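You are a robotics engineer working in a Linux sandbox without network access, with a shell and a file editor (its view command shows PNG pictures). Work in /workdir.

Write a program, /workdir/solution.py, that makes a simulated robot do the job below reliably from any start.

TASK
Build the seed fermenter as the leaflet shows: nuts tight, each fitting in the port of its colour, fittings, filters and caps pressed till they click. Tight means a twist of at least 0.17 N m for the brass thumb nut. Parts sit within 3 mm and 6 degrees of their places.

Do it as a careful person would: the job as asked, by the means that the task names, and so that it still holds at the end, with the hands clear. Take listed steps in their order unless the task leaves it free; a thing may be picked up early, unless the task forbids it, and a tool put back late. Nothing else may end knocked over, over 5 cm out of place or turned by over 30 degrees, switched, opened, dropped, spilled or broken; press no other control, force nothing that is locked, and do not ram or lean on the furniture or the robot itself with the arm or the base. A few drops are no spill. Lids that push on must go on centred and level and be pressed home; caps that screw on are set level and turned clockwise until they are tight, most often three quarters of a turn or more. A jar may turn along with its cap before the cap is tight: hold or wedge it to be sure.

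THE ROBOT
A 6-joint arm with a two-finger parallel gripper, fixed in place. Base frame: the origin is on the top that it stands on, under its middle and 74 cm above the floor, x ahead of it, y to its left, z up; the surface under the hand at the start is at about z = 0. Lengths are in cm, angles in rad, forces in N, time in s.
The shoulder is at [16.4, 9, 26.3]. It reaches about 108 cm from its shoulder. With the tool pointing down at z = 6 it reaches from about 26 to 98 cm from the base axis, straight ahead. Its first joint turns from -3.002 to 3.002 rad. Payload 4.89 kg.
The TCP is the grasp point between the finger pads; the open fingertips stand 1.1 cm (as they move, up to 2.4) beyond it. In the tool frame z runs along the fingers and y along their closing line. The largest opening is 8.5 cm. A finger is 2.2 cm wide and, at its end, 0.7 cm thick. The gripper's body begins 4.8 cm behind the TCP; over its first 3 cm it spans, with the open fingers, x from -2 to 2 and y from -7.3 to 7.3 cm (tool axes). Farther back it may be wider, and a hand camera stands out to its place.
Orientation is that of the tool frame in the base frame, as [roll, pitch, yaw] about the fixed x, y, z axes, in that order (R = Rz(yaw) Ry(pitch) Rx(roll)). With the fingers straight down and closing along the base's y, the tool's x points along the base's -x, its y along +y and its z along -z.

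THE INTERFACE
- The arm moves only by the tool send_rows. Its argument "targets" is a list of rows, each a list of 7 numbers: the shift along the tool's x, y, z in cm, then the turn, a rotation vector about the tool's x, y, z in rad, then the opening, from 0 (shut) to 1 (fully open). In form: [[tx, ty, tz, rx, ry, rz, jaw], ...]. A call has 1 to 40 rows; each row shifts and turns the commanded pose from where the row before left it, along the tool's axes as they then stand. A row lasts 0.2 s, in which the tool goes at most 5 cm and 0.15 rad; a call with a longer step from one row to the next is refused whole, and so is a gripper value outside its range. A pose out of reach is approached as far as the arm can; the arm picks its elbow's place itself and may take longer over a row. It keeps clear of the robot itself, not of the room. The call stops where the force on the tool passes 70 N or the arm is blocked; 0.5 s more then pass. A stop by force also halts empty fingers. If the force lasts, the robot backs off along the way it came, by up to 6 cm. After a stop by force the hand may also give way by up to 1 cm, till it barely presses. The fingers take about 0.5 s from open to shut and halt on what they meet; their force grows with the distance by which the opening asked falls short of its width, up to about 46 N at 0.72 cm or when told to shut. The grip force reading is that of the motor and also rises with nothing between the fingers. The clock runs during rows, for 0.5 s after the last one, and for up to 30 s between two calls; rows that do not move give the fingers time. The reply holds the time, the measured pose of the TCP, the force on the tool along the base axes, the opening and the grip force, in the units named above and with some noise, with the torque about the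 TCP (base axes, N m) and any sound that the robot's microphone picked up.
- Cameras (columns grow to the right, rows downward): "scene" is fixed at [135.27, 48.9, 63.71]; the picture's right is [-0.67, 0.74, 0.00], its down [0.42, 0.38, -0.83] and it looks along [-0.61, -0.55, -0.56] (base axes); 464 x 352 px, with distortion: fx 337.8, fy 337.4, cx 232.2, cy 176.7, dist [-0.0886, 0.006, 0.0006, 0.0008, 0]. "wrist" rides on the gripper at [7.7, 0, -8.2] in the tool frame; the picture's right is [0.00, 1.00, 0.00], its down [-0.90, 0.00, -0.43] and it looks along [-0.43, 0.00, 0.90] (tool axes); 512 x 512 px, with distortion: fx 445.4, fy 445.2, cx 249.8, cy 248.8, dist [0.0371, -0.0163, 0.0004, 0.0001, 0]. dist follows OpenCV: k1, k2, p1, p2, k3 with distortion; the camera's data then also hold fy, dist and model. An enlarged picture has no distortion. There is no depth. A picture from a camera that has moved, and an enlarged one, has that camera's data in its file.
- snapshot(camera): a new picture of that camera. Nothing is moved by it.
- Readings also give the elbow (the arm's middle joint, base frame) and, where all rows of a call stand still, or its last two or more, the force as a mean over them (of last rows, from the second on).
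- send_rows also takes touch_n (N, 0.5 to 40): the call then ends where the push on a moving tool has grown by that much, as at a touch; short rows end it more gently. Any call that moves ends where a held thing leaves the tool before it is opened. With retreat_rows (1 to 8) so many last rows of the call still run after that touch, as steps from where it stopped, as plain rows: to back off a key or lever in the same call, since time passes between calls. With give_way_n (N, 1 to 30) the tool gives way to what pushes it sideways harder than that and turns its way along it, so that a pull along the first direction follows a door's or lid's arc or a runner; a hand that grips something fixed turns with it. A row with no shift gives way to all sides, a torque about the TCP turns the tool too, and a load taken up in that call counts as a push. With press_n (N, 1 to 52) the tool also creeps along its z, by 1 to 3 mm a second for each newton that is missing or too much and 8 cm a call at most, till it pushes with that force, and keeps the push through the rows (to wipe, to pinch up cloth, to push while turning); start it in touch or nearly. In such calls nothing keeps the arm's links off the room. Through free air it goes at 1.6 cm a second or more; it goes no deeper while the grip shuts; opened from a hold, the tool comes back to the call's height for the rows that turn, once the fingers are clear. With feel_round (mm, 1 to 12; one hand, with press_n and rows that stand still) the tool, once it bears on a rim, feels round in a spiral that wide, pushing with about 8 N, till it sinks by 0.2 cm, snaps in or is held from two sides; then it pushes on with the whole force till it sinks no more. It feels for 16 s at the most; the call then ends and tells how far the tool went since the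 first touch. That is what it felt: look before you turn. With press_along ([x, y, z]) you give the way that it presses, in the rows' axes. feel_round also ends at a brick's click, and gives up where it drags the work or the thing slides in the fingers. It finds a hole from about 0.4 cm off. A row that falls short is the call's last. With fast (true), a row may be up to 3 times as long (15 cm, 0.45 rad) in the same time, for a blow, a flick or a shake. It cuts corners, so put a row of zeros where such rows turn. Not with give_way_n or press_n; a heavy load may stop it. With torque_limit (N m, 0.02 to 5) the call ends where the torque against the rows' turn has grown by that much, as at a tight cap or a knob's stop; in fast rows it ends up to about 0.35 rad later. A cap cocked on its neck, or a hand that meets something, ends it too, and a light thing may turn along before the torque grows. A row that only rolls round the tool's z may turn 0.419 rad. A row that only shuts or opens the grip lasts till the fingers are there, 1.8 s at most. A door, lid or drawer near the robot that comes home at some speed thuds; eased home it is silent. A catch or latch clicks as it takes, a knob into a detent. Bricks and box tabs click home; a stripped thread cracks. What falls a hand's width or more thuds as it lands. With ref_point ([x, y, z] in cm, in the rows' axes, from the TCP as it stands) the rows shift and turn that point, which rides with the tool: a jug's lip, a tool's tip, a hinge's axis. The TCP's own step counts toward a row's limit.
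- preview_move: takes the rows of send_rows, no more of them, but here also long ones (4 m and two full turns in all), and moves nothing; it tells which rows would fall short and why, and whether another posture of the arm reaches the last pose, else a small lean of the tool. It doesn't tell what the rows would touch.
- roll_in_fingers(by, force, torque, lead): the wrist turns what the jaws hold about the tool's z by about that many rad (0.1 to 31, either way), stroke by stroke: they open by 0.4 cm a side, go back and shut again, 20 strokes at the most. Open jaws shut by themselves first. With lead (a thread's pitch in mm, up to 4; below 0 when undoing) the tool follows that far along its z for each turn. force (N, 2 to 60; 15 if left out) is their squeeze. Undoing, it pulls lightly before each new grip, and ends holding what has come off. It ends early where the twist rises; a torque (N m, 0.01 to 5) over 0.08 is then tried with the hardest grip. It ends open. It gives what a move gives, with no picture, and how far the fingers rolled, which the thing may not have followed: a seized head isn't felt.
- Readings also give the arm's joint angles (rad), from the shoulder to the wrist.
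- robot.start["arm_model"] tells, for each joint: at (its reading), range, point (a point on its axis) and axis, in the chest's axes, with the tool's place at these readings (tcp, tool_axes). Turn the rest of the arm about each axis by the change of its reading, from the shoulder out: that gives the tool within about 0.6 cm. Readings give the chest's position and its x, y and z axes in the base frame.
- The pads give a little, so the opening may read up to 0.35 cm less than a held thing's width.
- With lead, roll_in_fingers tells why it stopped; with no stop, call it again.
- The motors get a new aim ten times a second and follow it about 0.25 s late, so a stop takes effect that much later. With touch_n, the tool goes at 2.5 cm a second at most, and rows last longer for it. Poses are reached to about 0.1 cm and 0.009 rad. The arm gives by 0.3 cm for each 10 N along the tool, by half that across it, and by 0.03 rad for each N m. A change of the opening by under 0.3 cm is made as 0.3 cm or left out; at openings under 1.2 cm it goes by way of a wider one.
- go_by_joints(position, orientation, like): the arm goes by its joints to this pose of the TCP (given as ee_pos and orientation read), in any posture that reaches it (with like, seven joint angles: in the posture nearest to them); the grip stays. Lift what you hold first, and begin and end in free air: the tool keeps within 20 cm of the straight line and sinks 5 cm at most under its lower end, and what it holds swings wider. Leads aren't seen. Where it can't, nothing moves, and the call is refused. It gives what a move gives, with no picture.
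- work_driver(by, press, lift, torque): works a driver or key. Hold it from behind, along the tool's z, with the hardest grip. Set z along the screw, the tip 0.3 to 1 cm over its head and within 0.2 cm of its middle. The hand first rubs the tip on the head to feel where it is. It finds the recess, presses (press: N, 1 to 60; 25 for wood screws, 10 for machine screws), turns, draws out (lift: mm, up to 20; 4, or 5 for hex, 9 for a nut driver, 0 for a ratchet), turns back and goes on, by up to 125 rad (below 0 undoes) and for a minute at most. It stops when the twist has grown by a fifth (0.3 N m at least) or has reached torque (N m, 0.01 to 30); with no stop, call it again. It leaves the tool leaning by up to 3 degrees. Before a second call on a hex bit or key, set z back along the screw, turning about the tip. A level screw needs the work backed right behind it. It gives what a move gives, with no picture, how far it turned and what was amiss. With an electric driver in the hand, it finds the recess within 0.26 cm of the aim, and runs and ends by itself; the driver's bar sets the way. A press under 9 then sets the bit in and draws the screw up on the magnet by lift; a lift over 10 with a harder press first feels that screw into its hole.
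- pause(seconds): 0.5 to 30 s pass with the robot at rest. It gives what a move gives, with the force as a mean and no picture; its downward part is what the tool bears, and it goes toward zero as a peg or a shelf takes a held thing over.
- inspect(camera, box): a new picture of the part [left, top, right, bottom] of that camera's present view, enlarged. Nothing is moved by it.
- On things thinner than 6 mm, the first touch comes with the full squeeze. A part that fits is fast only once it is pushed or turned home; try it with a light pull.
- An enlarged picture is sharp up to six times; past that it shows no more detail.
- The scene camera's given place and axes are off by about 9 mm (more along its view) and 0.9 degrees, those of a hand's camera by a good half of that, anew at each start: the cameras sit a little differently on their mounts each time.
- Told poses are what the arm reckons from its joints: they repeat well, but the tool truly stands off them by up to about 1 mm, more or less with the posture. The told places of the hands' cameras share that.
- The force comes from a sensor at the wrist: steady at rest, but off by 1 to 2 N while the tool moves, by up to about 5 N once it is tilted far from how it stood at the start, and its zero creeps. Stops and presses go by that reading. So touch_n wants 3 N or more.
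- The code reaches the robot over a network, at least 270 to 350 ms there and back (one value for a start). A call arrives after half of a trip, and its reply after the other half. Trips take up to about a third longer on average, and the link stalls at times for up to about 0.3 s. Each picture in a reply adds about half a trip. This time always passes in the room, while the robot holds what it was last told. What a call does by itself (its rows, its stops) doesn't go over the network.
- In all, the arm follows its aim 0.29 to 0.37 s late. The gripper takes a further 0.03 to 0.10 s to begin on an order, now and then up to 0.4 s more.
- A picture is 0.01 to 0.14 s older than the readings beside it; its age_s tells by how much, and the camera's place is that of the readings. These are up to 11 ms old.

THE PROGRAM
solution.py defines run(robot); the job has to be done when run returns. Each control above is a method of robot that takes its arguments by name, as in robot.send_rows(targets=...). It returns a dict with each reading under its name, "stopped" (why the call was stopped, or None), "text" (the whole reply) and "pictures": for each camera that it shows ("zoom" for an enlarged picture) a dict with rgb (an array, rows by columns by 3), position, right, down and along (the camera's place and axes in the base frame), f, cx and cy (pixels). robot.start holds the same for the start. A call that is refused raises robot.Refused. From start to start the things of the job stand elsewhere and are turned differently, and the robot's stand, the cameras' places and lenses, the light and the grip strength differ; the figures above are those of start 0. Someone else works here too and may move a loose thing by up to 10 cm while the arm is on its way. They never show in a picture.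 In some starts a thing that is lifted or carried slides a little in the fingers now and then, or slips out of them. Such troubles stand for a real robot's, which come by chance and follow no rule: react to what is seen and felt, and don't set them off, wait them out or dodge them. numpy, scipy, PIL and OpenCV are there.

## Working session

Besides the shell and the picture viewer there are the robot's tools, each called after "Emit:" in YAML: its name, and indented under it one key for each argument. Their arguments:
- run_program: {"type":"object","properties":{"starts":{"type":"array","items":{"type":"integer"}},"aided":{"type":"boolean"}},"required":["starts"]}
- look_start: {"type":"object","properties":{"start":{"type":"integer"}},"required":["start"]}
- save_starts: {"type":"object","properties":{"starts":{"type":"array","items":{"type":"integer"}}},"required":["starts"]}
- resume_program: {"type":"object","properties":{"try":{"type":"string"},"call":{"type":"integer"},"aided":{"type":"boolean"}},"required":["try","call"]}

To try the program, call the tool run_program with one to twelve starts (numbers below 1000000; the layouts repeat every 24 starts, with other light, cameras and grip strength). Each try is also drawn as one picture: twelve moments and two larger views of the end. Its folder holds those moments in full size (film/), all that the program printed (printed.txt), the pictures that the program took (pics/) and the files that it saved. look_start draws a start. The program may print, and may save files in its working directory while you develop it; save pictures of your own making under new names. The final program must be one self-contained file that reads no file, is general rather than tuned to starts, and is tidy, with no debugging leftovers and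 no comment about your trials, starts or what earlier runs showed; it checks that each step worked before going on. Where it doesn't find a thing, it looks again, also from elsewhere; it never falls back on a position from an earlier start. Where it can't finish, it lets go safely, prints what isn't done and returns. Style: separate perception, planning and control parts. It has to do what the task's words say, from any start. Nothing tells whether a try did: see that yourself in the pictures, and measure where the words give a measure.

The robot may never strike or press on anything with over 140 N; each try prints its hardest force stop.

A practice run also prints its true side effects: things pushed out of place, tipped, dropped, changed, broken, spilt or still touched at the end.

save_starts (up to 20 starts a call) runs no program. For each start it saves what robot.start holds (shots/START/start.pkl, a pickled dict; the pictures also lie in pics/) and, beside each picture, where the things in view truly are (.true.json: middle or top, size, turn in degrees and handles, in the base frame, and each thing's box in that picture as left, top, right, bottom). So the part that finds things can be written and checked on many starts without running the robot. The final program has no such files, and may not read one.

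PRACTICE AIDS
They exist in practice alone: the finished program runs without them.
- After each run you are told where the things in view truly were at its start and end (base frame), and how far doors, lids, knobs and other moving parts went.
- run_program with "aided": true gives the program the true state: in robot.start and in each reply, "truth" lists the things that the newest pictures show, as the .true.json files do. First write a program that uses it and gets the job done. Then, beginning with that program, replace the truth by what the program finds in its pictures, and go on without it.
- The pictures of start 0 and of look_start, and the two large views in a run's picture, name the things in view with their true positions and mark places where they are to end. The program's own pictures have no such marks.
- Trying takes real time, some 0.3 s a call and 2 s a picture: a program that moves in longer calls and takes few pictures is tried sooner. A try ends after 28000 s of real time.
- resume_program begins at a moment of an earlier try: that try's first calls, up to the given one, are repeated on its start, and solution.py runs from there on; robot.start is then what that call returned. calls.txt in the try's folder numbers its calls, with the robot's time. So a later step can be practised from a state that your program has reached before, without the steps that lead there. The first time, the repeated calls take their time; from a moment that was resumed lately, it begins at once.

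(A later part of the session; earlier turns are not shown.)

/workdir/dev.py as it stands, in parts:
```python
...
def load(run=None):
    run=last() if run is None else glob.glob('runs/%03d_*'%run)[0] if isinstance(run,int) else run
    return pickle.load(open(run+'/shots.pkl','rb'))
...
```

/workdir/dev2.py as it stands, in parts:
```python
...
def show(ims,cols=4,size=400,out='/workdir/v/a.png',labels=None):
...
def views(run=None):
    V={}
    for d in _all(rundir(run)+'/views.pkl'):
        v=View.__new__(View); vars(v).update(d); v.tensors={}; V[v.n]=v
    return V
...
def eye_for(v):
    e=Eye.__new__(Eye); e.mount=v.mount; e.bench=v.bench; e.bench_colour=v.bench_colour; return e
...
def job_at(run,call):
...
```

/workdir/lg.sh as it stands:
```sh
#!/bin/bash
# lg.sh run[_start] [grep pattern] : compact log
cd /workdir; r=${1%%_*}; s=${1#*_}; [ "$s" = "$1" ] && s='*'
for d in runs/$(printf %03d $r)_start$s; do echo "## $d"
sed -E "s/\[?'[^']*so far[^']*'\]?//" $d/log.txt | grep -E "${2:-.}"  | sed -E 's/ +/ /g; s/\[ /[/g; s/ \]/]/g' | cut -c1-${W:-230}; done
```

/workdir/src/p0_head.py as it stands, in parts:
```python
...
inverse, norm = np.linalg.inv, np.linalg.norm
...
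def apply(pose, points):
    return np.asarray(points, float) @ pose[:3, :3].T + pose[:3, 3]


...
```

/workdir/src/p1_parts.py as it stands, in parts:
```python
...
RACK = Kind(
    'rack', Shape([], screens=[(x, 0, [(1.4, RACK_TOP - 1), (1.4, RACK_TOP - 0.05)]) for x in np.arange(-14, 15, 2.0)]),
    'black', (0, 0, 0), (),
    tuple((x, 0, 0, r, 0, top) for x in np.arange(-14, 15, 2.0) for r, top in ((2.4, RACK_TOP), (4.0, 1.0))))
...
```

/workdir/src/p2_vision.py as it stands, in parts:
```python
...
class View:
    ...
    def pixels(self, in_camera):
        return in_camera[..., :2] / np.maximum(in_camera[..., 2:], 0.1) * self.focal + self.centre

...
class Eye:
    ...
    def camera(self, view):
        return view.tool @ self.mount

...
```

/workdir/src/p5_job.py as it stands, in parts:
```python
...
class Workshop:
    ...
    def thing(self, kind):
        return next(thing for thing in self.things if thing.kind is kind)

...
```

```bash
cd /workdir; cat dev2.py; sed -n 95,135p src/p1_parts.py; sed -n 195,326p src/p1_parts.py
```

```text
import pickle,glob,time,os,sys,json
import numpy as np,cv2
np.set_printoptions(suppress=True,linewidth=200,precision=3)
for f in sorted(glob.glob('/workdir/src/p[0-9]*.py')): exec(compile(open(f).read(),f,'exec'))
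def last(k=1): return sorted(glob.glob('/workdir/runs/*'))[-k]
def rundir(run=None): return last() if run is None else glob.glob('/workdir/runs/%03d_*'%run)[0] if isinstance(run,int) else '/workdir/runs/%03d_start%d'%run if isinstance(run,tuple) else run
def load(run=None): return pickle.load(open(rundir(run)+'/shots.pkl','rb'))
def show(ims,cols=4,size=400,out='/workdir/v/a.png',labels=None):
    rows=(len(ims)+cols-1)//cols
    M=np.zeros((rows*size,cols*size,3),np.uint8)
    for k,i in enumerate(ims):
        if isinstance(i,dict): i=i['rgb']
        if hasattr(i,'rgb'): i=i.rgb
        s=size/max(i.shape[:2]); i=cv2.resize(np.ascontiguousarray(i),None,fx=s,fy=s,interpolation=cv2.INTER_AREA if s<1 else cv2.INTER_CUBIC)[:size,:size].copy()
        if labels: cv2.putText(i,str(labels[k]),(3,14),0,0.45,(255,255,0),1)
        M[k//cols*size:k//cols*size+i.shape[0],k%cols*size:k%cols*size+i.shape[1]]=i
    cv2.imwrite(out,M[...,::-1])
def overlay(eye,shape,pose,view,others=()):
    s=Sight(view,shape,lambda x:np.linalg.inv(eye.camera(view))@pose,eye.veil(view,others))
    im=cv2.resize(view.rgb,None,fx=2,fy=2,interpolation=cv2.INTER_CUBIC)
    if s.linearise(np.zeros(1)):
        o,w=s.offsets(0.02)
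        for u,o,w,sc in zip(s.at,o,w,s.scale):
            cv2.circle(im,tuple(np.round((u*2+0.5)*8).astype(int)),20,(0,255,0) if w>0.3 and abs(o)<max(1.3/sc,0.02) else (255,0,255),-1,cv2.LINE_AA,3)
    return im
def _all(path):
    out=[]
    with open(path,'rb') as f:
        while True:
            try: out.append(pickle.load(f))
            except EOFError: return out
def views(run=None):
    V={}
    for d in _all(rundir(run)+'/views.pkl'):
        v=View.__new__(View); vars(v).update(d); v.tensors={}; V[v.n]=v
    return V
def fits(run=None): return _all(rundir(run)+'/fits.pkl')
KIND={k.name:k for k in (*ALL_PARTS,RACK)}
def eye_for(v):
    e=Eye.__new__(Eye); e.mount=v.mount; e.bench=v.bench; e.bench_colour=v.bench_colour; return e
def show_fits(run,ns,cols=4,size=480):
    V=views(run); ims=[];L=[]
    for n in ns:
        F=[f for f in fits(run) if n in f['views'] and f['name'] in KIND]; v=V[n]
        if not F: ims.append(v.rgb); L.append(str(n)); continue
        f=F[-1] if len(F)<4 else max(F,key=lambda f:f['q']); e=eye_for(v); e.mount=f['mount']
        ims.append(overlay(e,KIND[f['name']].whole if f.get('whole') else KIND[f['name']].shape,f['pose'],v,[Thing(KIND[k],p) for k,p in f['others']])); L.append('%d %s %.2f'%(n,f['name'],f['q']))
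    show(ims,cols,size,labels=L)
def job_at(run,call):
    st=pickle.load(open(rundir(run)+'/ck%04d.pkl'%call,'rb'))
    class R: start=st['start']
    s=Builder(R)
    for t, d in zip(s.shop.things, st['things']): vars(t).update(d)
    vars(s.eye).update(st['eye']); vars(s.arm).update(st['arm'])
    s.ports = {k: st['ports'][k.name] for k in PORT_FITTINGS}
    s.shop.load = st['load'] and (s.shop.things[st['load'][0]], st['load'][1])
    return s
    @cached_property
    def top(self):
        return max(ring[5] for ring in self.bulk)

    @cached_property
    def radius(self):
        return max(np.hypot(ring[0], ring[1]) + ring[3] for ring in self.bulk)

    @cached_property
    def is_plain(self):
        """Whether it is nowhere wider than at its waist."""
        return self.radius < self.width / 2 + 0.1

    @cached_property
    def heart(self):
        """The middle of its coloured body."""
        return UP * (np.mean(self.waist) if self.is_plain else self.top / 2)

    @cached_property
    def size(self):
        """Half the length of that body."""
        return max(self.radius, np.ptp(self.waist) / 2)

    @cached_property
    def reach(self):
        """How far it reaches from there."""
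        return max(np.hypot(np.hypot(x, y) + r, z - self.heart[2]) for x, y, _, r, *ends in self.bulk for z in ends)

    @cached_property
    def skin(self):
        """Points all over it, as balls of no size."""
        return np.array([(x + outer * np.cos(angle), y + outer * np.sin(angle), z, 0)
                         for x, y, _, outer, bottom, top in self.bulk
                         for z in np.linspace(bottom, top, int((top - bottom) / 1.5) + 2)
                         for angle in np.linspace(0, 2 * np.pi, int(4 * outer) + 10, endpoint=False)])


def stack(*steps):
    """Bulk of solid cylinders (radius, bottom, top) on the axis."""
    return tuple((0, 0, 0, *step) for step in steps)

    'beige', (1.2, 5.6, PLATE_THICKNESS), ((5.75, PLATE_THICKNESS), (1.1, BOSS_TOP)),
    stack((5.8, 0, PLATE_THICKNESS), (1.1, 0, BOSS_TOP))
    + tuple((k * x, k * y, 0, r, 0, PLATE_THICKNESS) for x, y in STUDS for k, r in ((0.7, 2.7), (1, 1.25))),
    width=2.2, grip=1.6, waist=(PLATE_THICKNESS, BOSS_TOP), period=2 * np.pi, least_fit=0.55)

NUT = Kind(
    'thumb nut', lathe([(0.74, 0), (0.74, 0.6), (1.21, 0.64), (1.185, 1.55)], [(0.356, 1.64), (0.356, 0.08)]),
    'brass', (0.45, 1.1, 1.65), ((1.2, 1.55), (0.36, 1.63)), stack((0.7, 0, 0.6), (1.2, 0.6, 1.7)),
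    width=2.4, grip=0.5, waist=(0.6, 1.6))


def fitting(name, colour, shaft, head, stem=None):
    """A fitting with a coloured head of this height on a shaft (its outline), and a stem (radius, height) on top."""
    outline = [(0.84, 0.01), (0.84, head - 0.1)]
    bulk = ((0.6, shaft[0][1], 0), (0.85, 0, head))
    if stem:
        outline += [(stem[0], head), (stem[0], head + stem[1] - 0.08)]
        bulk += ((stem[0], head, head + stem[1]),)
    return Kind(name, lathe(outline), colour, (0.55, 0.8, head), ((0.85, head - 0.1),), stack(*bulk), width=1.7,
                grip=max(head - 1.9, 0.6), rest=RACK_TOP, waist=(0, head), whole=lathe(shaft + [(0.6, 0)] + outline))


PLUG = [(0.6, -1.2)]
BUNG = fitting('blanking bung', 'black', PLUG, 2.4)
ACIDITY_PROBE = fitting('acidity probe', 'red', [(0.4, -8.1), (0.6, -7.42)], 3.0, (0.5, 0.92))
OXYGEN_PROBE = fitting('oxygen probe', 'blue', [(0.42, -8.1), (0.6, -7.92)], 3.0, (0.5, 0.92))
SENSOR = fitting('temperature sensor', 'yellow', [(0.25, -7.9), (0.25, -1.25)] + PLUG, 2.6, (0.5, 0.92))
SPARGER = fitting('air sparger', 'green', [(0.45, -8.3), (0.45, -6.9), (0.3, -6.8), (0.3, -1.25)] + PLUG, 4.0, (0.3, 1.03))
SAMPLE_PIPE = fitting('sample pipe', 'orange', [(0.3, -8.3), (0.3, -1.25)] + PLUG, 3.0, (0.3, 1.03))
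PORT_FITTINGS = (BUNG, ACIDITY_PROBE, OXYGEN_PROBE, SENSOR, SPARGER, SAMPLE_PIPE)

FINNED = ([(0.8, 0.03)]
          + [(r, 0.5 + 0.5 * fin + dz) for fin in range(8) for r, dz in ((0.8, 0), (1.09, 0), (1.09, 0.16), (0.8, 0.16))]
          + [(0.8, 4.5), (0.3, 4.6), (0.3, 5.5)])
CONDENSER = Kind(
    'condenser', lathe(FINNED), 'steel', (0.35, 1.0, 4.4), ((1.09, 4.15), (0.8, 4.5), (0.3, 5.5)),
    stack((0.5, -1.2, 0), (1.1, 0, 4.6), (0.3, 4.6, 5.6)), width=2.2, grip=2.0, rest=RACK_TOP, waist=(0.5, 4.2),
    whole=lathe([(0.5, -1.2), (0.5, 0)] + FINNED))


def air_filter(name, colour, neck, radius, face):
    shape = lathe([(neck, 0.03), (neck, 1.18), (radius, 1.18), (radius, 1.9), (0.28, 2.06), (0.28, 2.9)],
                  [(face, 2.06), (0.42, 2.06), (0.33, 0.05)])
    return Kind(name, shape, colour, (face, radius, 2.0), ((radius, 1.9),),
                stack((neck, 0, 1.1), (radius, 1.0, 2.1), (0.3, 2.1, 3.0)), width=2 * radius, grip=0.8,
                waist=(1.15, 1.95))


INLET_FILTER = air_filter('inlet filter', 'green', 0.655, 1.3, 1.0)
EXHAUST_FILTER = air_filter('exhaust filter', 'white', 0.7, 1.7, 1.375)
SAMPLE_CAP = Kind(
    'sample cap', lathe([(0.705, 0), (0.705, 1.48), (0.54, 1.63)], [(0.35, 0.05)]),
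    'orange', (0, 0.6, 1.6), ((0.7, 1.45),), stack((0.7, 0, 1.6)), width=1.4, grip=0.4, waist=(0, 1.5))

RACK = Kind(
    'rack', Shape([], screens=[(x, 0, [(1.4, RACK_TOP - 1), (1.4, RACK_TOP - 0.05)]) for x in np.arange(-14, 15, 2.0)]),
    'black', (0, 0, 0), (),
    tuple((x, 0, 0, r, 0, top) for x in np.arange(-14, 15, 2.0) for r, top in ((2.4, RACK_TOP), (4.0, 1.0))))

ALL_PARTS = (VESSEL, PLATE, SEAL, IMPELLER, SPINDLE_CAP, *PORT_FITTINGS[1:], CONDENSER, BUNG,
             INLET_FILTER, SAMPLE_CAP, NUT, NUT, NUT, EXHAUST_FILTER, SLEEVE, TURBINE)


@dataclass(eq=False)
class Thing:
    """One part in the room. Its pose is None while its place is not known."""
    kind: Kind
    pose: np.ndarray = None
    mounted: bool = False
    slot: np.ndarray = None       # where it hung in the rack
    last_seen: np.ndarray = None  # where on the bench it was before it went astray

    @property
    def middle(self):
        return apply(self.pose, (0, 0, (max(self.kind.bottom, 0) + self.kind.top) / 2))

    @property
    def highest(self):
        return apply(self.pose, self.kind.skin[:, :3])[:, 2].max()

    @property
    def lowest(self):
        return apply(self.pose, self.kind.skin[:, :3])[:, 2].min()

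    @property
    def leans(self):
        return self.pose[2, 2] < np.cos(0.1)

    @property
    def hangs(self):
        return bool(self.kind.rest) and not self.leans and abs(self.pose[2, 3] - RACK_TOP) < 1

    @property
    def shape(self):
        return self.kind.whole if self.kind.whole and self.leans else self.kind.shape

    def gaps(self, balls):
        """The gap between the thing and each of these balls (x, y, z, radius); for far ones, a lower bound."""
        kind = self.kind
        local = (balls[:, :3] - self.pose[:3, 3]) @ self.pose[:3, :3]
        gaps = norm(local, axis=1) - np.hypot(kind.radius, max(kind.top, -kind.bottom))
        near = gaps - balls[:, 3] < 4
        if near.any():
            x, y, inner, outer, bottom, top = np.array(kind.bulk).T[:, :, None]
            px, py, pz = local[near].T
            far = np.hypot(px - x, py - y)
            across, along = np.maximum(inner - far, far - outer), np.maximum(bottom - pz, pz - top)
            gaps[near] = (np.hypot(np.maximum(across, 0), np.maximum(along, 0))
                          + np.minimum(np.maximum(across, along), 0)).min(0)
        return gaps - balls[:, 3]


@dataclass
class Seat:
    """Where a part belongs: a pose in its holder's frame, and how far above that the two first meet."""
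    holder: Thing
    local: np.ndarray
    entry: float

    @property
    def pose(self):
        return self.holder.pose @ self.local

    def height(self, pose):
        return (inverse(self.pose) @ pose)[2, 3]

    def holds(self, pose):
        """Whether a part in this pose is on the seat, however far down it has got."""
        local = inverse(self.pose) @ pose
        return norm(local[:2, 3]) < 0.5 and local[2, 2] > 0.98 and -0.6 < local[2, 3] < max(self.entry - 0.2, 0.3)
```

```bash
cd /workdir; W=200 ./lg.sh 34_6 'attitudes|EXAMINE' | cut -c1-110 | head -24; cat > a_.py <<'E'
from dev2 import *
V=views((34,6)); ns=[n for n in sorted(V) if 126<n<162]; print(ns)
show([V[n] for n in ns[:16]],4,400,labels=ns[:16])
E
python3 a_.py
```

```text
## runs/034_start6
[132|208] attitudes 132 [55.3 -6.1 5.6] [55.1 -5.6 5.5] lean 95 low 4.27 ev 22 5s
[133|215] attitudes 133 [35. 20.1 1.2] [34.7 19.3 0.9] lean 114 low -0.52 ev 7 4s
[135|222] attitudes 135 [55.3 -5.5 4.7] [56.4 -5.2 4.5] lean 89 low 3.27 ev 29 4s
[137|233] attitudes 137 [56.5 -4.8 3.9] [56.7 -4.4 3.6] lean 121 low 2.10 ev 44 6s
[137|234] EXAMINE thumb nut None q 0.30 [('brass thumb nut', [71.7, -11.5, 15.4], 0), ('brass thumb nut', [56.
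[140|245] attitudes 140 [54.5 -6.1 6.5] [54.3 -5.7 6.3] lean 94 low 5.08 ev 25 5s
[141|251] attitudes 141 [32.3 19.8 1.2] [32.3 19.3 0.9] lean 115 low -0.50 ev 3 4s
[143|258] attitudes 143 [54. -5.5 6.5] [54.1 -6.1 6.] lean 90 low 4.80 ev 12 3s
[145|269] attitudes 145 [54. -6.6 6.2] [53.4 -6.9 6.5] lean 90 low 5.33 ev 3 6s
[145|269] EXAMINE thumb nut None q 0.24 [('brass thumb nut', [71.7, -11.5, 15.4], 0), ('brass thumb nut', [56.
[148|283] attitudes 148 [57. -6. 9.8] [57.1 -6.2 10.] lean 179 low 9.13 ev 51 6s
[150|293] attitudes 150 [57.1 -6.2 9.5] [56.8 -6.8 9.3] lean 125 low 7.83 ev -5 6s
[152|305] attitudes 152 [56.5 -6.5 8.4] [56.9 -6.9 8.6] lean 123 low 7.10 ev 29 6s
[152|306] EXAMINE thumb nut None q 0.38 [('brass thumb nut', [71.7, -11.5, 15.4], 0), ('brass thumb nut', [56.
[155|315] attitudes 155 [63.7 20.8 1.2] [64.4 19.9 1.3] lean 81 low 0.13 ev 9 4s
[156|321] attitudes 156 [55.8 -5.9 3.3] [55.8 -6. 3.3] lean 28 low 2.18 ev 47 4s
[158|330] attitudes 158 [56.1 -6.3 2.4] [56.8 -5.6 2.6] lean 90 low 1.44 ev 38 4s
[160|341] attitudes 160 [56.8 -6.1 3.1] [56.6 -6.5 2.9] lean 56 low 1.78 ev 39 5s
[160|342] EXAMINE thumb nut [57. -6.1 3.] lean 90 low 1.84 q 0.40 [('brass thumb nut', [71.7, -11.5, 15.4], 0)
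[166|362] attitudes 166 [54.6 -6.7 10.1] [54.3 -6.4 10.] lean 91 low 8.84 ev 27 5s
[168|371] attitudes 168 [54.4 -6.2 9.5] [54.5 -7.2 8.7] lean 56 low 7.62 ev -14 5s
[170|382] attitudes 170 [54.2 -7. 8.5] [54.1 -7.2 8.9] lean 52 low 7.81 ev 65 5s
[170|382] EXAMINE thumb nut [54.5 -7.1 8.9] lean 52 low 7.82 q 0.41 [('brass thumb nut', [71.7, -11.5, 15.4], 
[131, 132, 133, 135, 137, 139, 140, 141, 143, 145, 147, 148, 150, 152, 154, 155, 156, 158, 160]
```

View /workdir/v/a.png

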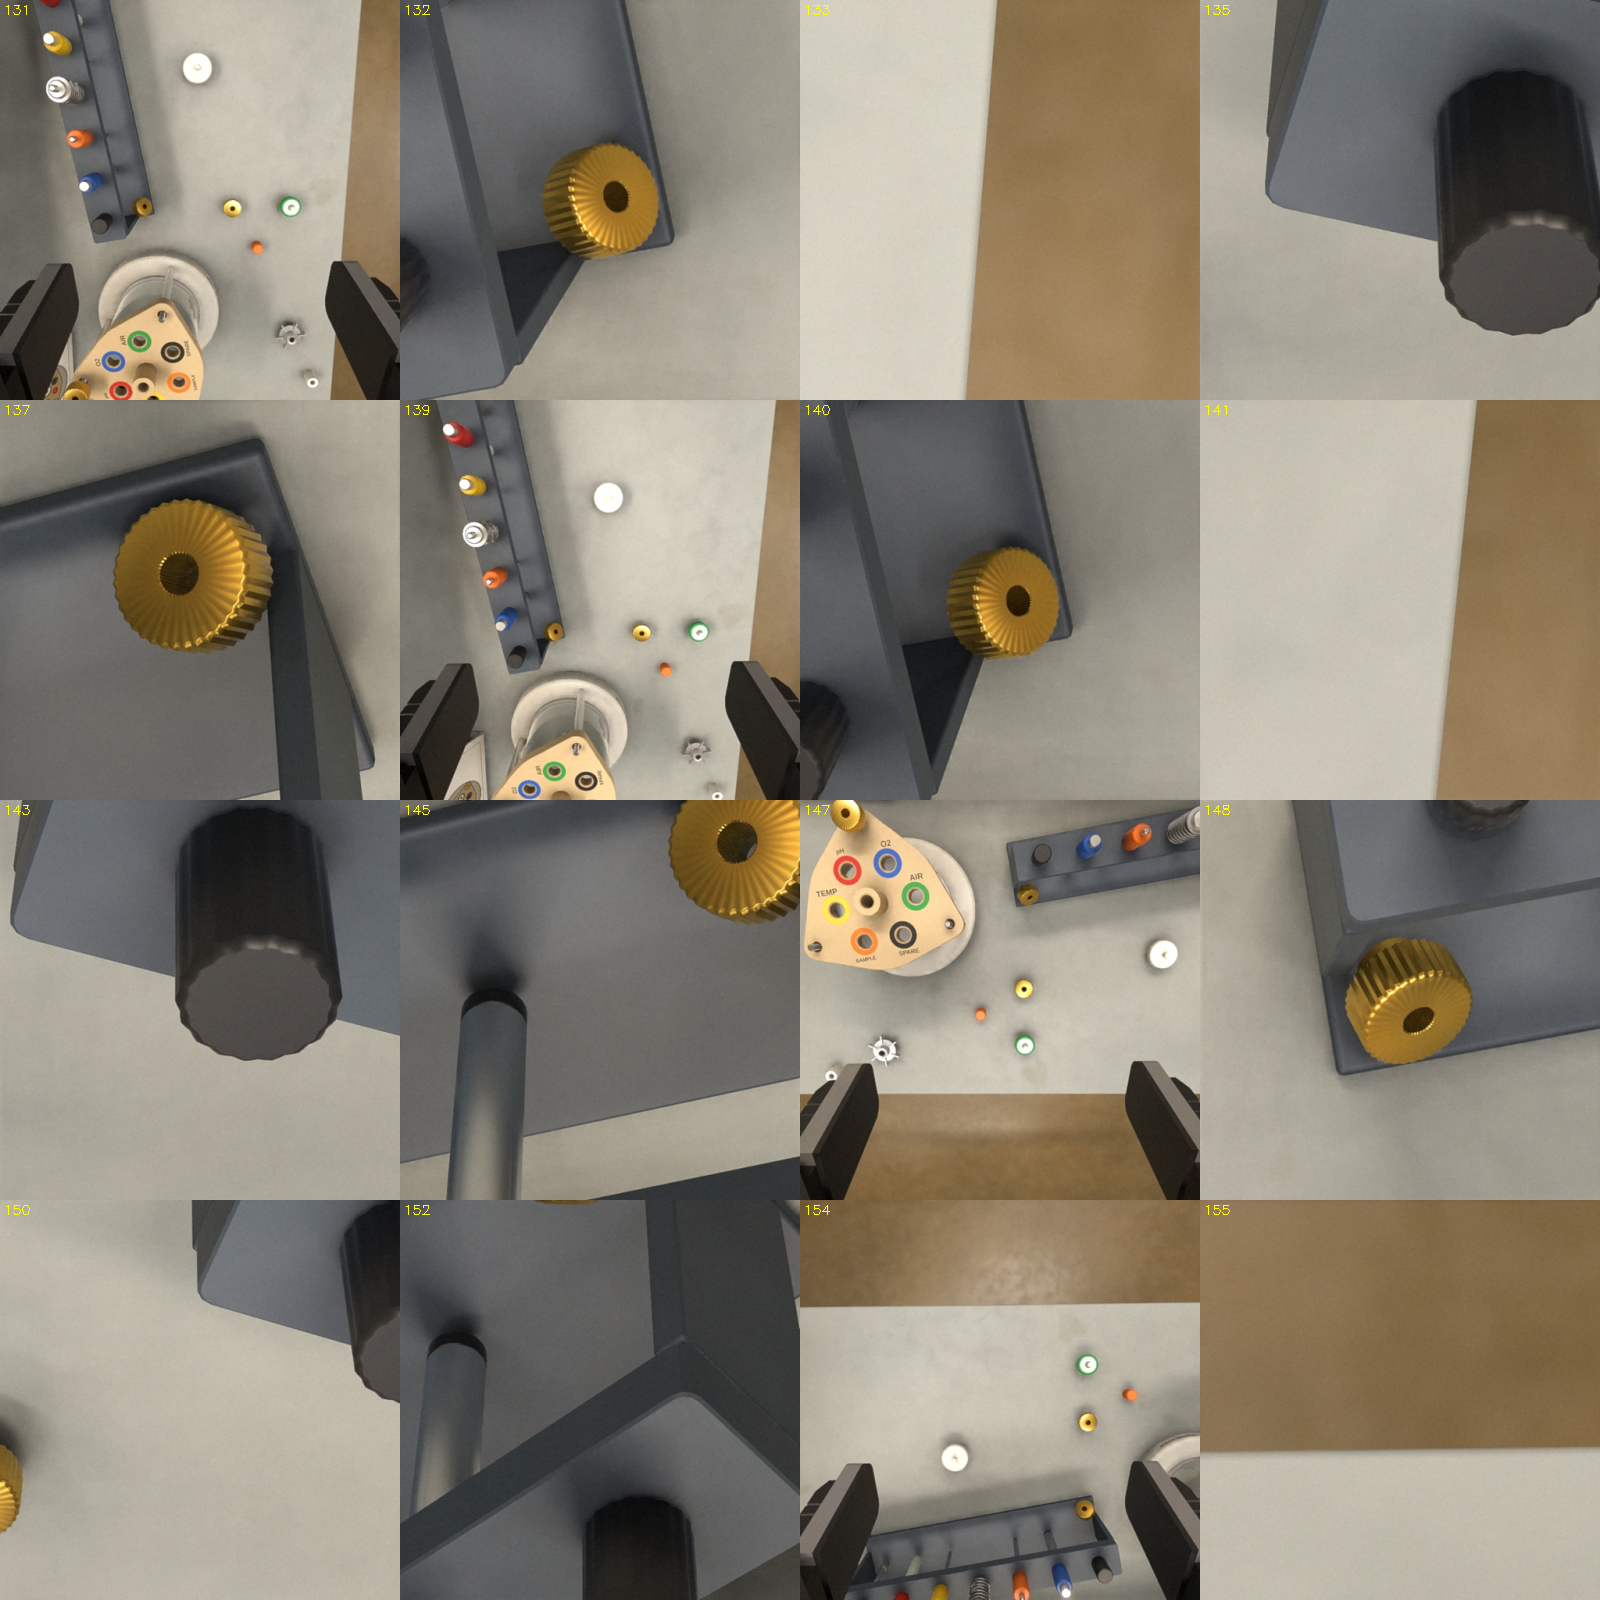

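```bash
cd /workdir; python3 -c "
import json,glob
for n in (0,1,6):
  for f in glob.glob('shots/%d/pics/*.true.json'%n):
    d=json.load(open(f))
    d=d if isinstance(d,list) else d.get('things',d)
    for t in d:
        if 'holder' in str(t.get('name')) or 'leaflet' in t['name'] or 'bench' in t['name']: print(n,t)
"; cat x5.py lgd.sh; sed -n 1,94p src/p1_parts.py; sed -n 136,160p src/p1_parts.py
```

```text
# full build (without running the nuts down) in which each part is dropped once on its way
shop, arm, eye, P = job.shop, job.arm, job.eye, job.planner
def main(job=job, shop=shop, arm=arm, P=P):
    rng = np.random.default_rng(CFG.get('seed', 0)); armed = set(); travel = shop.travel
    def dropping(goal):
        if shop.load and shop.load[0] in armed:
            part, held = shop.load; armed.discard(part)
            path = P.route(arm.pose, goal, arm.opening, shop.load)
            ks = [i for i, p in enumerate(path) if i >= 1 and (part.kind not in (TURBINE, SLEEVE, IMPELLER, SPINDLE_CAP) or norm((p - shop.thing(VESSEL).pose)[:2, 3]) > 8)] or [1]
            k = ks[int(len(ks) * rng.uniform(0.1, 1))]
            def send(rows, **o):
                rows = list(rows)
                while len(rows) > 40: Arm.send(arm, rows[:20]); rows = rows[20:]
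                return arm.note(arm.call('send_rows', targets=[[*map(float, r), 0.0 if i < len(rows) - 2 else 0.6] for i, r in enumerate(rows)]))
            arm.send = send; arm.follow(path[:k + 1]); del arm.send
            log('DROPPED', part.kind.name, (arm.pose @ held)[:3, 3].round(1), '%d/%d' % (k, len(path))); arm.grip(0); shop.check_grip()
        return travel(goal)
    shop.travel = dropping
    job.attempt(job.prepare); failed = set()
    for action, part, seat in job.steps():
        if action in (job.run_down, job.tighten) or seat.holder in failed or (failed and part.kind in (SLEEVE, IMPELLER, SPINDLE_CAP)):
            DEV['step'] += 1
            if action not in (job.run_down, job.tighten): failed.add(part)
            continue
        if rng.uniform() < CFG.get('share', {}).get(part.kind.name, 1): armed.add(part)
        try: job.attempt(action, part, seat); log('DONE', part.kind.name)
        except Trouble as t:
            log('FAILED', part.kind.name, t, truth_of(part.kind)); failed.add(part)
            try: job.free_hand()
            except Trouble: shop.load = None
            job.astray.clear(); arm.grip(FULL_OPENING)
            if shop.base.pose is None: return
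main()
#!/bin/bash
cd /workdir
W=200 ./lg.sh $1 'DROPPED|DONE|FAILED|TROUBLE|EXAMINE|UPTURN|DRAG|END' | sed -E 's/\|[0-9]+\]/]/; s/!! TROUBLE/!!/; s/ is not where it was/ gone/' | python3 -c "
import sys,re
out=[];cur=[];ok=[]
for l in sys.stdin:
    l=l.strip()
    if l.startswith('##'): out.append(l); continue
    if 'DROPPED' in l: cur=[l]; continue
    if ' gone' in l and len(cur)==1: continue
    cur.append(l)
    if 'DONE' in l or 'FAILED' in l or 'END' in l:
        if 'DONE' in l and not any(w in c for c in cur for w in ('!!','DRAG','None')): ok.append(l.split()[-1]+str(sum('UPTURN' in c for c in cur)))
        else:
            seen=set()
            for c in cur:
                k=re.sub(r'[-0-9. ]+','',c)
                if k in seen or (len(seen)>7 and 'DONE' not in c and 'FAILED' not in c): continue
                seen.add(k); out.append(re.sub(r'array','',c)[:125])
        if 'END' in l: out.append('ok: '+' '.join(ok)); ok=[]
        cur=[]
print('\n'.join(out))
"
# ------------------------------------------------------------------------------------------------
# The parts
# ------------------------------------------------------------------------------------------------

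class Shape:
    """Upright round bodies (x, y, outline of (radius, height)), drawn circles (x, y, z, radius) and straight edges.

    Screens are further bodies that hide what lies behind them but have no edges of their own.
    """

    def __init__(self, bodies, circles=(), lines=(), screens=()):
        self.bodies = [(x, y, np.array(outline, float)) for x, y, outline in bodies]
        self.drawn = len(circles)
        self.circles = list(circles) + [(x, y, z, r) for x, y, outline in self.bodies for r, z in outline]
        self.lines = [(np.array(a, float), np.array(b, float)) for a, b in lines]
        self.cones = np.array([(x, y, *a, *b) for x, y, outline in list(bodies) + list(screens)
                               for a, b in zip(outline, outline[1:]) if b[1] - a[1] > 0.03]).reshape(-1, 6)

    def outline_edges(self, eye):
        """The straight sides of the bodies, as an eye at this place sees them."""
        for x, y, outline in self.bodies:
            far, toward = np.hypot(eye[0] - x, eye[1] - y), np.arctan2(eye[1] - y, eye[0] - x)
            for (r0, z0), (r1, z1) in zip(outline, outline[1:]):
                if z1 - z0 > 0.2:
                    cosine = (r0 + (r1 - r0) / (z1 - z0) * (eye[2] - z0)) / max(far, 1e-6)
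                    for angle in toward + np.arccos(cosine) * np.array([1, -1]) if abs(cosine) < 0.98 else ():
                        yield np.r_[polar(r0, angle), z0] + [x, y, 0], np.r_[polar(r1, angle), z1] + [x, y, 0]

    def edges(self, eye, gap):
        """Points about gap apart, and their tangents, on the edges that an eye at this place can see."""
        points, tangents, lifts = [], [], []
        for index, (x, y, z, r) in enumerate(self.circles):
            a = np.linspace(0, 2 * np.pi, int(np.clip(2 * np.pi * r / gap, 14, 100)), endpoint=False)
            points.append(np.c_[x + r * np.cos(a), y + r * np.sin(a), z + 0 * a])
            tangents.append(np.c_[-np.sin(a), np.cos(a), 0 * a])
            lifts.append(np.full(len(a), 0.12 * np.sign(eye[2] - z) * (index < self.drawn)))
        for a, b in self.lines + list(self.outline_edges(eye)):
            count = int(np.clip(norm(b - a) / gap, 1, 40))
            points.append(a + np.outer((np.arange(count) + 0.5) / count, b - a))
            tangents.append(np.tile(unit(b - a), (count, 1)))
            lifts.append(np.zeros(count))
        points, tangents = np.vstack(points), np.vstack(tangents)
        seen = ~self.hides(points + np.outer(np.concatenate(lifts), UP), eye, -0.012)
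        return points[seen], tangents[seen]

    def hides(self, points, eye, margin):
        """Which of the points lie behind the shape, grown by the margin, for an eye at this place."""
        x, y, r0, z0, r1, z1 = self.cones.T[:, :, None]
        rx, ry, rz = (eye - points).T
        rz = np.where(abs(rz) < 1e-6, 1e-6, rz)
        dx, dy, z = points[:, 0] - x, points[:, 1] - y, points[:, 2]
        a, b = (z0 - margin - z) / rz, (z1 + margin - z) / rz
        first, last = np.maximum(np.minimum(a, b), 0), np.minimum(np.maximum(a, b), 1)
        nearest = np.clip(-(dx * rx + dy * ry) / np.maximum(rx * rx + ry * ry, 1e-9), first, last)
        inside = np.zeros(dx.shape, bool)
        for t in (nearest, first, last):
            radius = r0 + (r1 - r0) * np.clip((z + t * rz - z0) / (z1 - z0), 0, 1) + margin
            inside |= np.hypot(dx + t * rx, dy + t * ry) < radius
        return (inside & (first < last)).any(0)


def lathe(outline, circles=(), lines=()):
    """A shape that is round about its z axis; circles are given as (radius, height)."""
    return Shape([(0, 0, outline)], [(0, 0, z, r) for r, z in circles], lines)


def blades(count, *edges):
    return [(turn(angle * UP) @ a, turn(angle * UP) @ b)
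            for angle in np.arange(count) * 2 * np.pi / count for a, b in edges]


@dataclass(frozen=True, eq=False)
class Kind:
    """What is known of a part. Heights are in its own frame: from its foot, or from a fitting's shoulder."""
    name: str
    shape: Shape
    colour: str
    patch: tuple             # inner radius, outer radius and height of a face of that colour
    signs: tuple             # circles (radius, height) by which it is spotted from above
    bulk: tuple              # rings (x, y, inner radius, outer radius, bottom, top) that it fills
    width: float = 0.0       # between the fingers
    grip: float = 0.0        # height down to which the fingertips may reach
    wall: float = 0.0        # distance of the grasp from its axis
    rest: float = 0.0        # height of its frame above the bench before it is fitted
    period: float = 0.0      # turn after which it looks the same; 0 if it is round
    most_lean: int = 180     # in degrees; 90 if it is the same upside down
    waist: tuple = (0, 0)    # heights between which it has that width
    whole: Shape = None      # its shape out of the rack, where more of it shows
    least_fit: float = 0.35  # share of its edges that a picture must confirm, to show it in a pose

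    @cached_property
    def bottom(self):
        return min(ring[4] for ring in self.bulk)


STUDS = [polar(6.6, angle) for angle in np.radians([90, 205, 335])]
PORTS = [polar(3.5, angle) for angle in np.radians(np.arange(0, 360, 60))]
COLLAR, SPINDLE_TOP, RIM, POST_TOP, STUD_TOP = 3.9, 11.5, 12.1, 12.7, 15.0
NUT_SEAT, THREAD_PITCH = 14.0, 0.1
PLATE_THICKNESS, BOSS_TOP = 1.2, 3.4
RACK_TOP, RACK_PITCH = 9.15, 4.4

SPINDLE = lathe([(0.3, COLLAR), (0.3, SPINDLE_TOP - 0.11), (0.19, SPINDLE_TOP)])
STUD_OUTLINE = [(0.3, POST_TOP), (0.3, STUD_TOP - 0.1), (0.2, STUD_TOP)]

VESSEL = Kind(
    'vessel',
    Shape([(0, 0, [(8.0, 0.1), (8.0, 2.43), (7.72, 2.75)]), SPINDLE.bodies[0]]
          + [(x, y, [(0.5, 2.75), (0.5, POST_TOP)] + STUD_OUTLINE) for x, y in STUDS],
          [(0, 0, RIM, 5.08), (0, 0, 3.37, 4.81), (0, 0, COLLAR, 0.77)]),
    'steel', (5.8, 7.6, 2.75), ((8.0, 2.4), (4.81, 3.4)),
    stack((8.0, 0, 3.4), (0.3, 0, SPINDLE_TOP)) + ((0, 0, 4.8, 5.1, 0, RIM),)
    + tuple((x, y, 0, r, 0, top) for x, y in STUDS for r, top in ((0.5, POST_TOP), (0.3, STUD_TOP))),
    period=2 * np.pi)

TURBINE = Kind(
    'turbine',
    lathe([(0.75, 0.03), (0.75, 1.14), (1.49, 1.14), (1.49, 1.26), (0.75, 1.26), (0.75, 2.37)], [(0.333, 2.3)],
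          blades(6, *[((0.95, y, 1.64), (2.1, y, 1.64)) for y in (-0.075, 0.075)])),
```

```bash
cd /workdir; cat > a_.py <<'E'
from dev2 import *
V=views((34,6)); ns=[n for n in sorted(V) if V[n].focal<600 and n>126]; print(ns)
show([V[n] for n in ns[3:9]],3,520,labels=ns[3:9])
E
python3 a_.py
```

```text
[131, 139, 147, 154, 165, 181, 188, 197, 204, 211, 219, 226, 233, 236, 253, 261, 263]
```

View /workdir/v/a.png

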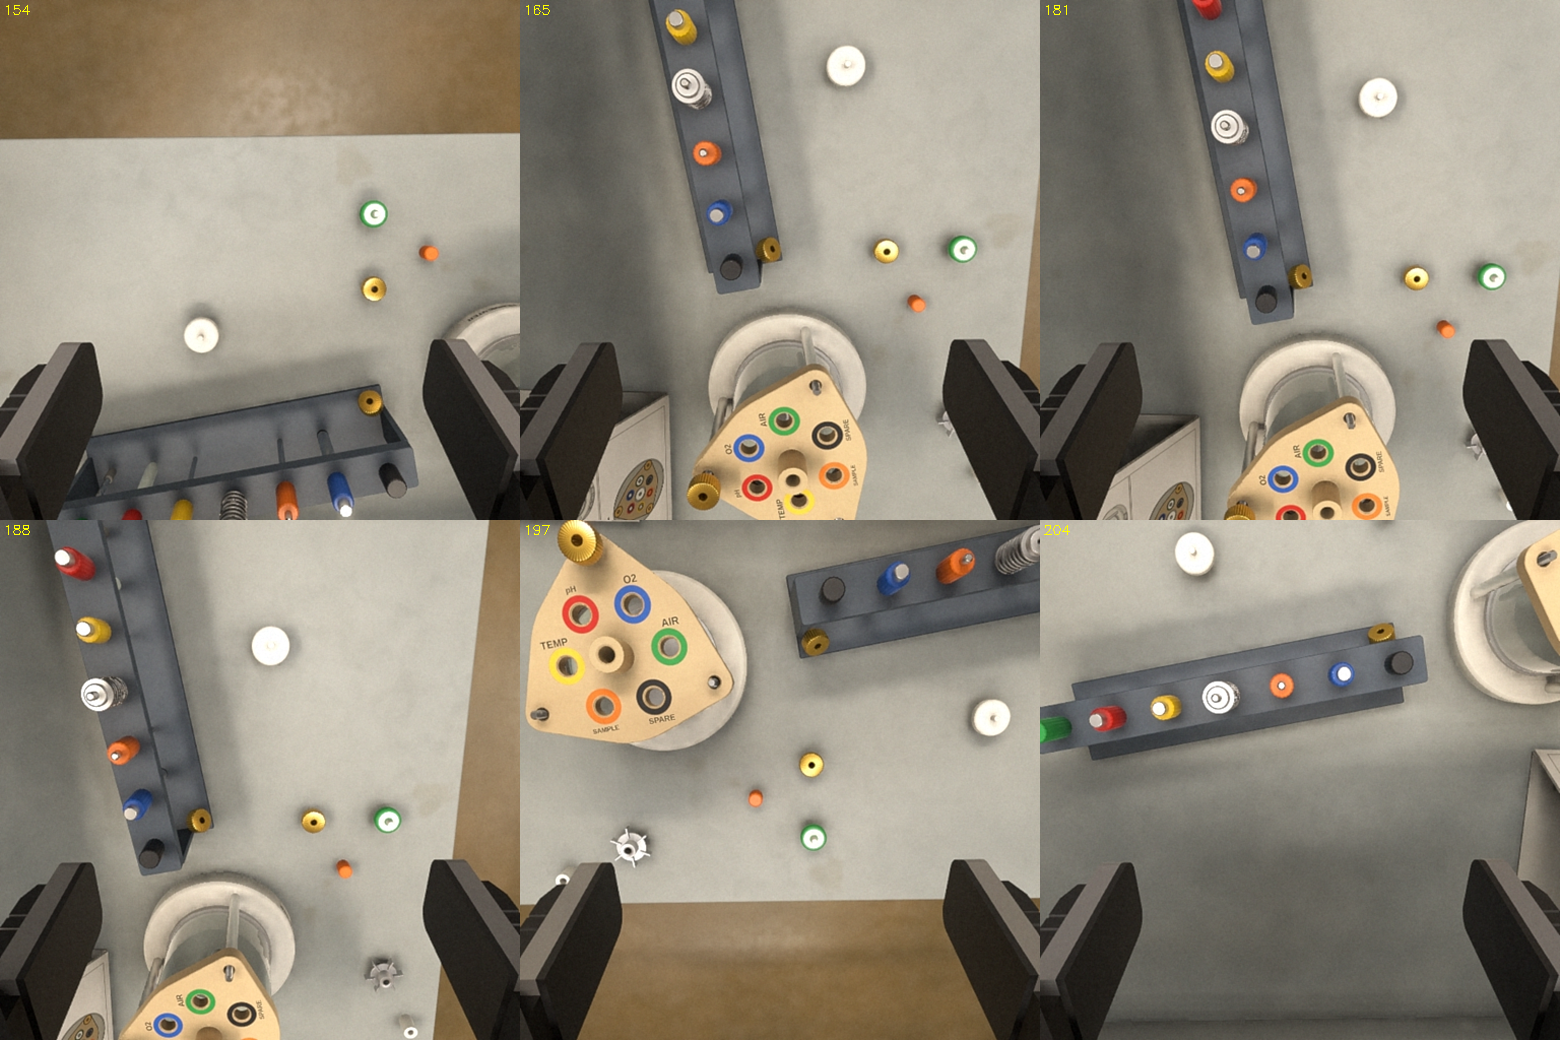

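```bash
cd /workdir; ls runs/034_start6/ck*; cat > a_.py <<'E'
from dev2 import *
V=views((34,6)); ck=sorted(glob.glob('runs/034_start6/ck*'))[-1]
job=job_at((34,6),int(ck[-8:-4])); R=job.shop.thing(RACK).pose; print(R)
def box(hx,hy,z0,z1):
    c=[(-hx,-hy),(hx,-hy),(hx,hy),(-hx,hy)]
    L=[((*a,z),(*b,z)) for a,b in zip(c,c[1:]+c[:1]) for z in (z0,z1)]
    return L
import sys
L=box(15.2,1.8,8.35,9.15)+box(15.2,3.7,0,0.5)+[((s*15.2,t*3.2,0.5),(s*15.2,t*1.8,8.35)) for s in(-1,1) for t in (-1,1)]
ims=[]
for n in (154,188,204,132,137,152):
    v=V[n]; e=eye_for(v); k=2 if v.focal>600 else 3
    im=cv2.resize(v.rgb,None,fx=k,fy=k,interpolation=cv2.INTER_CUBIC); im=np.clip(im*1.3,0,255).astype(np.uint8)
    for a,b in L:
        p=(v.pixels(apply(inverse(e.camera(v))@R,np.linspace(a,b,40)))+0.5)*k
        cv2.polylines(im,[np.clip(p,-5000,5000).astype(np.int32)],False,(0,255,0),1)
    if n==154: im=im[800:,500:1300]
    if n==188: im=im[400:1100,:700]
    if n==204: im=im[100:800,700:1400]
    ims.append(im)
show(ims,3,520)
E
python3 a_.py
```

```text
runs/034_start6/ck0057.pkl
runs/034_start6/ck0076.pkl
runs/034_start6/ck0097.pkl
runs/034_start6/ck0116.pkl
[[  0.985  -0.173   0.     42.83 ]
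 [  0.173   0.985   0.    -11.743]
 [  0.      0.      1.     -0.012]
 [  0.      0.      0.      1.   ]]
```

View /workdir/v/a.png

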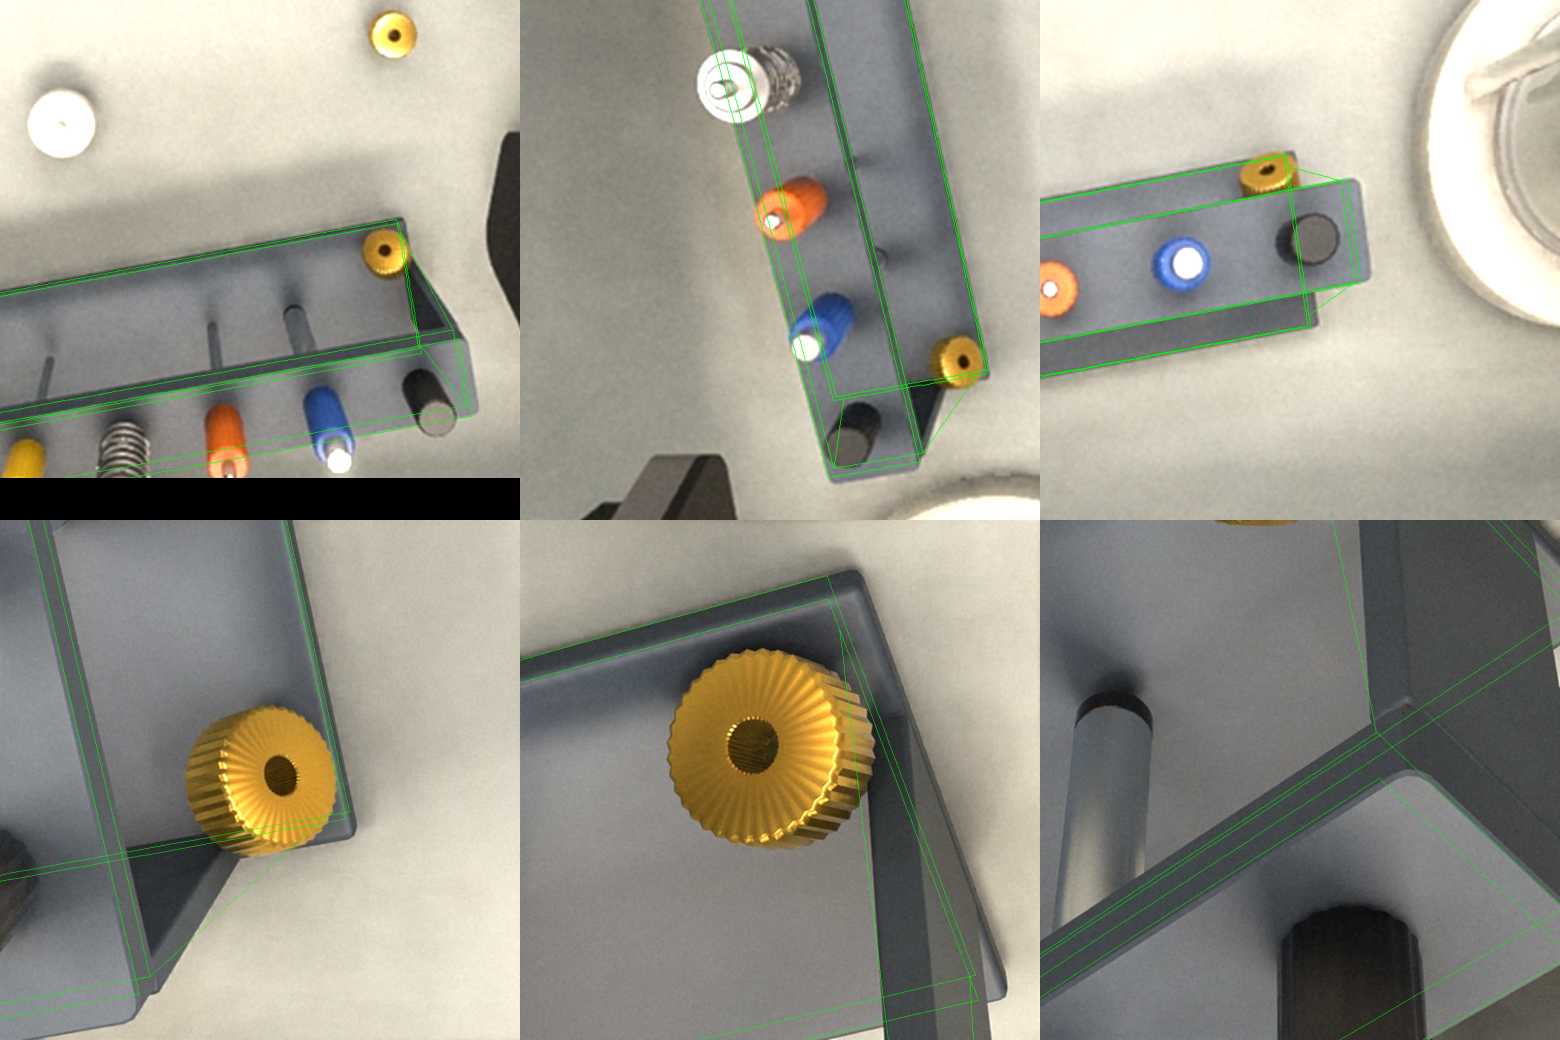

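```bash
cd /workdir; for s in 52 55 57; do W=190 ./lg.sh 32_$s | grep -B6 -m1 'TROUBLE the seal' | grep -v ' fit '; done; for r in 31 33 34; do ./lg.sh $r 'left the tool|TROUBLE' | sed -E 's/send_rows ([0-9]+) .*-> z ([0-9.]+).*stopped in row ([0-9]+).*/slip row \3 of \1 z \2/' | grep -v 'cannot be\|not found' | tr '\n' ' ' | sed 's/## runs/\n/g; s/!! TROUBLE the//g; s/is not where it was/gone/g; s/|[0-9]*//g' | cut -c1-400; done
```

```text
[151|272] send_rows 4 [-0.85 -0.05 1.28] {'touch_n': 6} -> z 2.87 F [-0.5, 0.3, -0.2] T [-0.05, -0.05, -0.01] o 2.36 g 0.0 
[154|277] send_rows 6 [1.41 0.01 -2.06] {'touch_n': 12} -> z 5.36 F [-0.2, 0.2, -1.3] T [0.0, -0.08, -0.02] o 1.12 g 46.2 
[155|278] in hand seal ring q 0.75>0.75 d [-0.02 -0.01 -0.02 -0.04 -0.13 -0.03]
[156|280] send_rows 19 [-22.84 -14.76 -30.87] {} -> z 19.18 F [-0.1, 0.2, -0.6] T [-0.03, -0.04, -0.02] o 0.0 g 37.6 stopped in row 4: the held thing left the tool; the commanded pose is 
[156|280] !! TROUBLE the seal ring is not where it was
[152|269] send_rows 4 [-0.7 -0.01 1.34] {'touch_n': 6} -> z 2.94 F [-0.3, -1.0, 0.6] T [0.1, 0.05, 0.07] o 2.35 g 0.1 
[155|275] send_rows 6 [1.18 0. -2.2] {'touch_n': 12} -> z 5.38 F [-0.3, -1.3, 0.1] T [0.15, 0.03, 0.08] o 1.04 g 46.6 
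[156|280] in hand seal ring q 0.58>0.75 d [0.07 -0.11 0. 2.64 0.42 0.94]
[157|284] send_rows 19 [-26.03 -15.56 -28.29] {} -> z 18.23 F [-0.2, -1.6, 0.6] T [0.17, 0.07, 0.11] o 0.0 g 37.4 stopped in row 4: the held thing left the tool; the commanded pose is 
[157|284] !! TROUBLE the seal ring is not where it was
[152|267] send_rows 4 [-0.83 -0.02 1.36] {'touch_n': 6} -> z 2.78 F [-0.5, -0.7, -0.3] T [0.02, -0.09, -0.03] o 2.38 g 0.0 
[155|272] send_rows 6 [1.28 -0.01 -2.15] {'touch_n': 12} -> z 5.22 F [-1.0, -0.8, -1.0] T [0.08, -0.16, -0.06] o 1.09 g 50.9 
[156|276] in hand seal ring q 0.40>0.80 d [0.14 -0.04 0.03 -0.01 0.18 -0.01]
[157|281] send_rows 19 [-24.86 -14.03 -29.32] {} -> z 20.46 F [-0.5, -0.7, -1.2] T [0.06, -0.12, -0.04] o 0.0 g 40.7 stopped in row 5: the held thing left the tool; the commanded pose is 
[157|281] !! TROUBLE the seal ring is not where it was

/031_start24 [217] slip row 4 of 11 z 17.28 [217]  thumb nut gone [396] !! TROUBLE a nut does not get tight 
/031_start25 [368] slip row 16 of 16 z 16.94 
/031_start26 [447]  blanking bung does not go into its place 
/031_start27 
/031_start28 [261] slip row 16 of 16 z 17.19 
/031_start29 [126]  spindle cap gone [262] slip row 6 of 6 z 5.34 [262]  thumb nut gone [804]  exhaust filter gone 
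/031_start30 [264] slip row 16 of 16 z 17.03 [276] slip row 16 of 16 z 17.29 [320] slip row 8 of 16 z 17.01 [377] slip row 16 of 16 z 16.89 
/031_start31 
/031_start32 [262] slip row 8 of 16 z 17.15 [277] slip row 9 of 16 z 17.06 [316] slip row 16 of 16 z 17.20 [336] slip row 11 of 16 z 17.05 [355] slip row 7 of 16 z 16.77 [717]  exhaust filter gone 
/031_start33 [292] slip row 7 of 16 z 17.00 [311] slip row 10 of 16 z 17.09 
/031_start34 [196]  head plate does not sit down [203]  head plate gone [218]  head plate does not sit down [225]  head plate gone [240]  head plate does not sit down [247]  head plate gone 
/031_start35 [23]  camera could not be calibrated [288] slip row 6 of 16 z 17.13 [359] slip row 14 of 16 z 17.01 

/033_start48 [258] slip row 15 of 16 z 17.22 [325] slip row 11 of 16 z 17.15 
/033_start49 [230] slip row 6 of 11 z 21.99 [230]  thumb nut gone 
/033_start53 [169]  head plate gone [275] slip row 6 of 16 z 17.17 [294] slip row 14 of 16 z 17.07 [309] slip row 12 of 16 z 17.29 
/033_start55 
/033_start58 [215]  thumb nut gone [307] slip row 16 of 16 z 17.18 [323] slip row 16 of 16 z 16.95 [343] slip row 16 of 16 z 17.16 
/033_start59 [228]  thumb nut gone [275] slip row 16 of 16 z 17.25 [315] slip row 16 of 16 z 17.17 

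/034_start1 [133] slip row 5 of 5 z 5.32 [133]  thumb nut gone 
/034_start2 
/034_start3 [331] slip row 2 of 2 z 16.52 
/034_start4 [247] slip row 11 of 16 z 16.82 [279] slip row 15 of 16 z 16.90 
/034_start5 [141]  thumb nut gone [366] !! TROUBLE a nut does not get tight 
/034_start6 [126] slip row 5 of 12 z 20.71 [126]  thumb nut gone 
```

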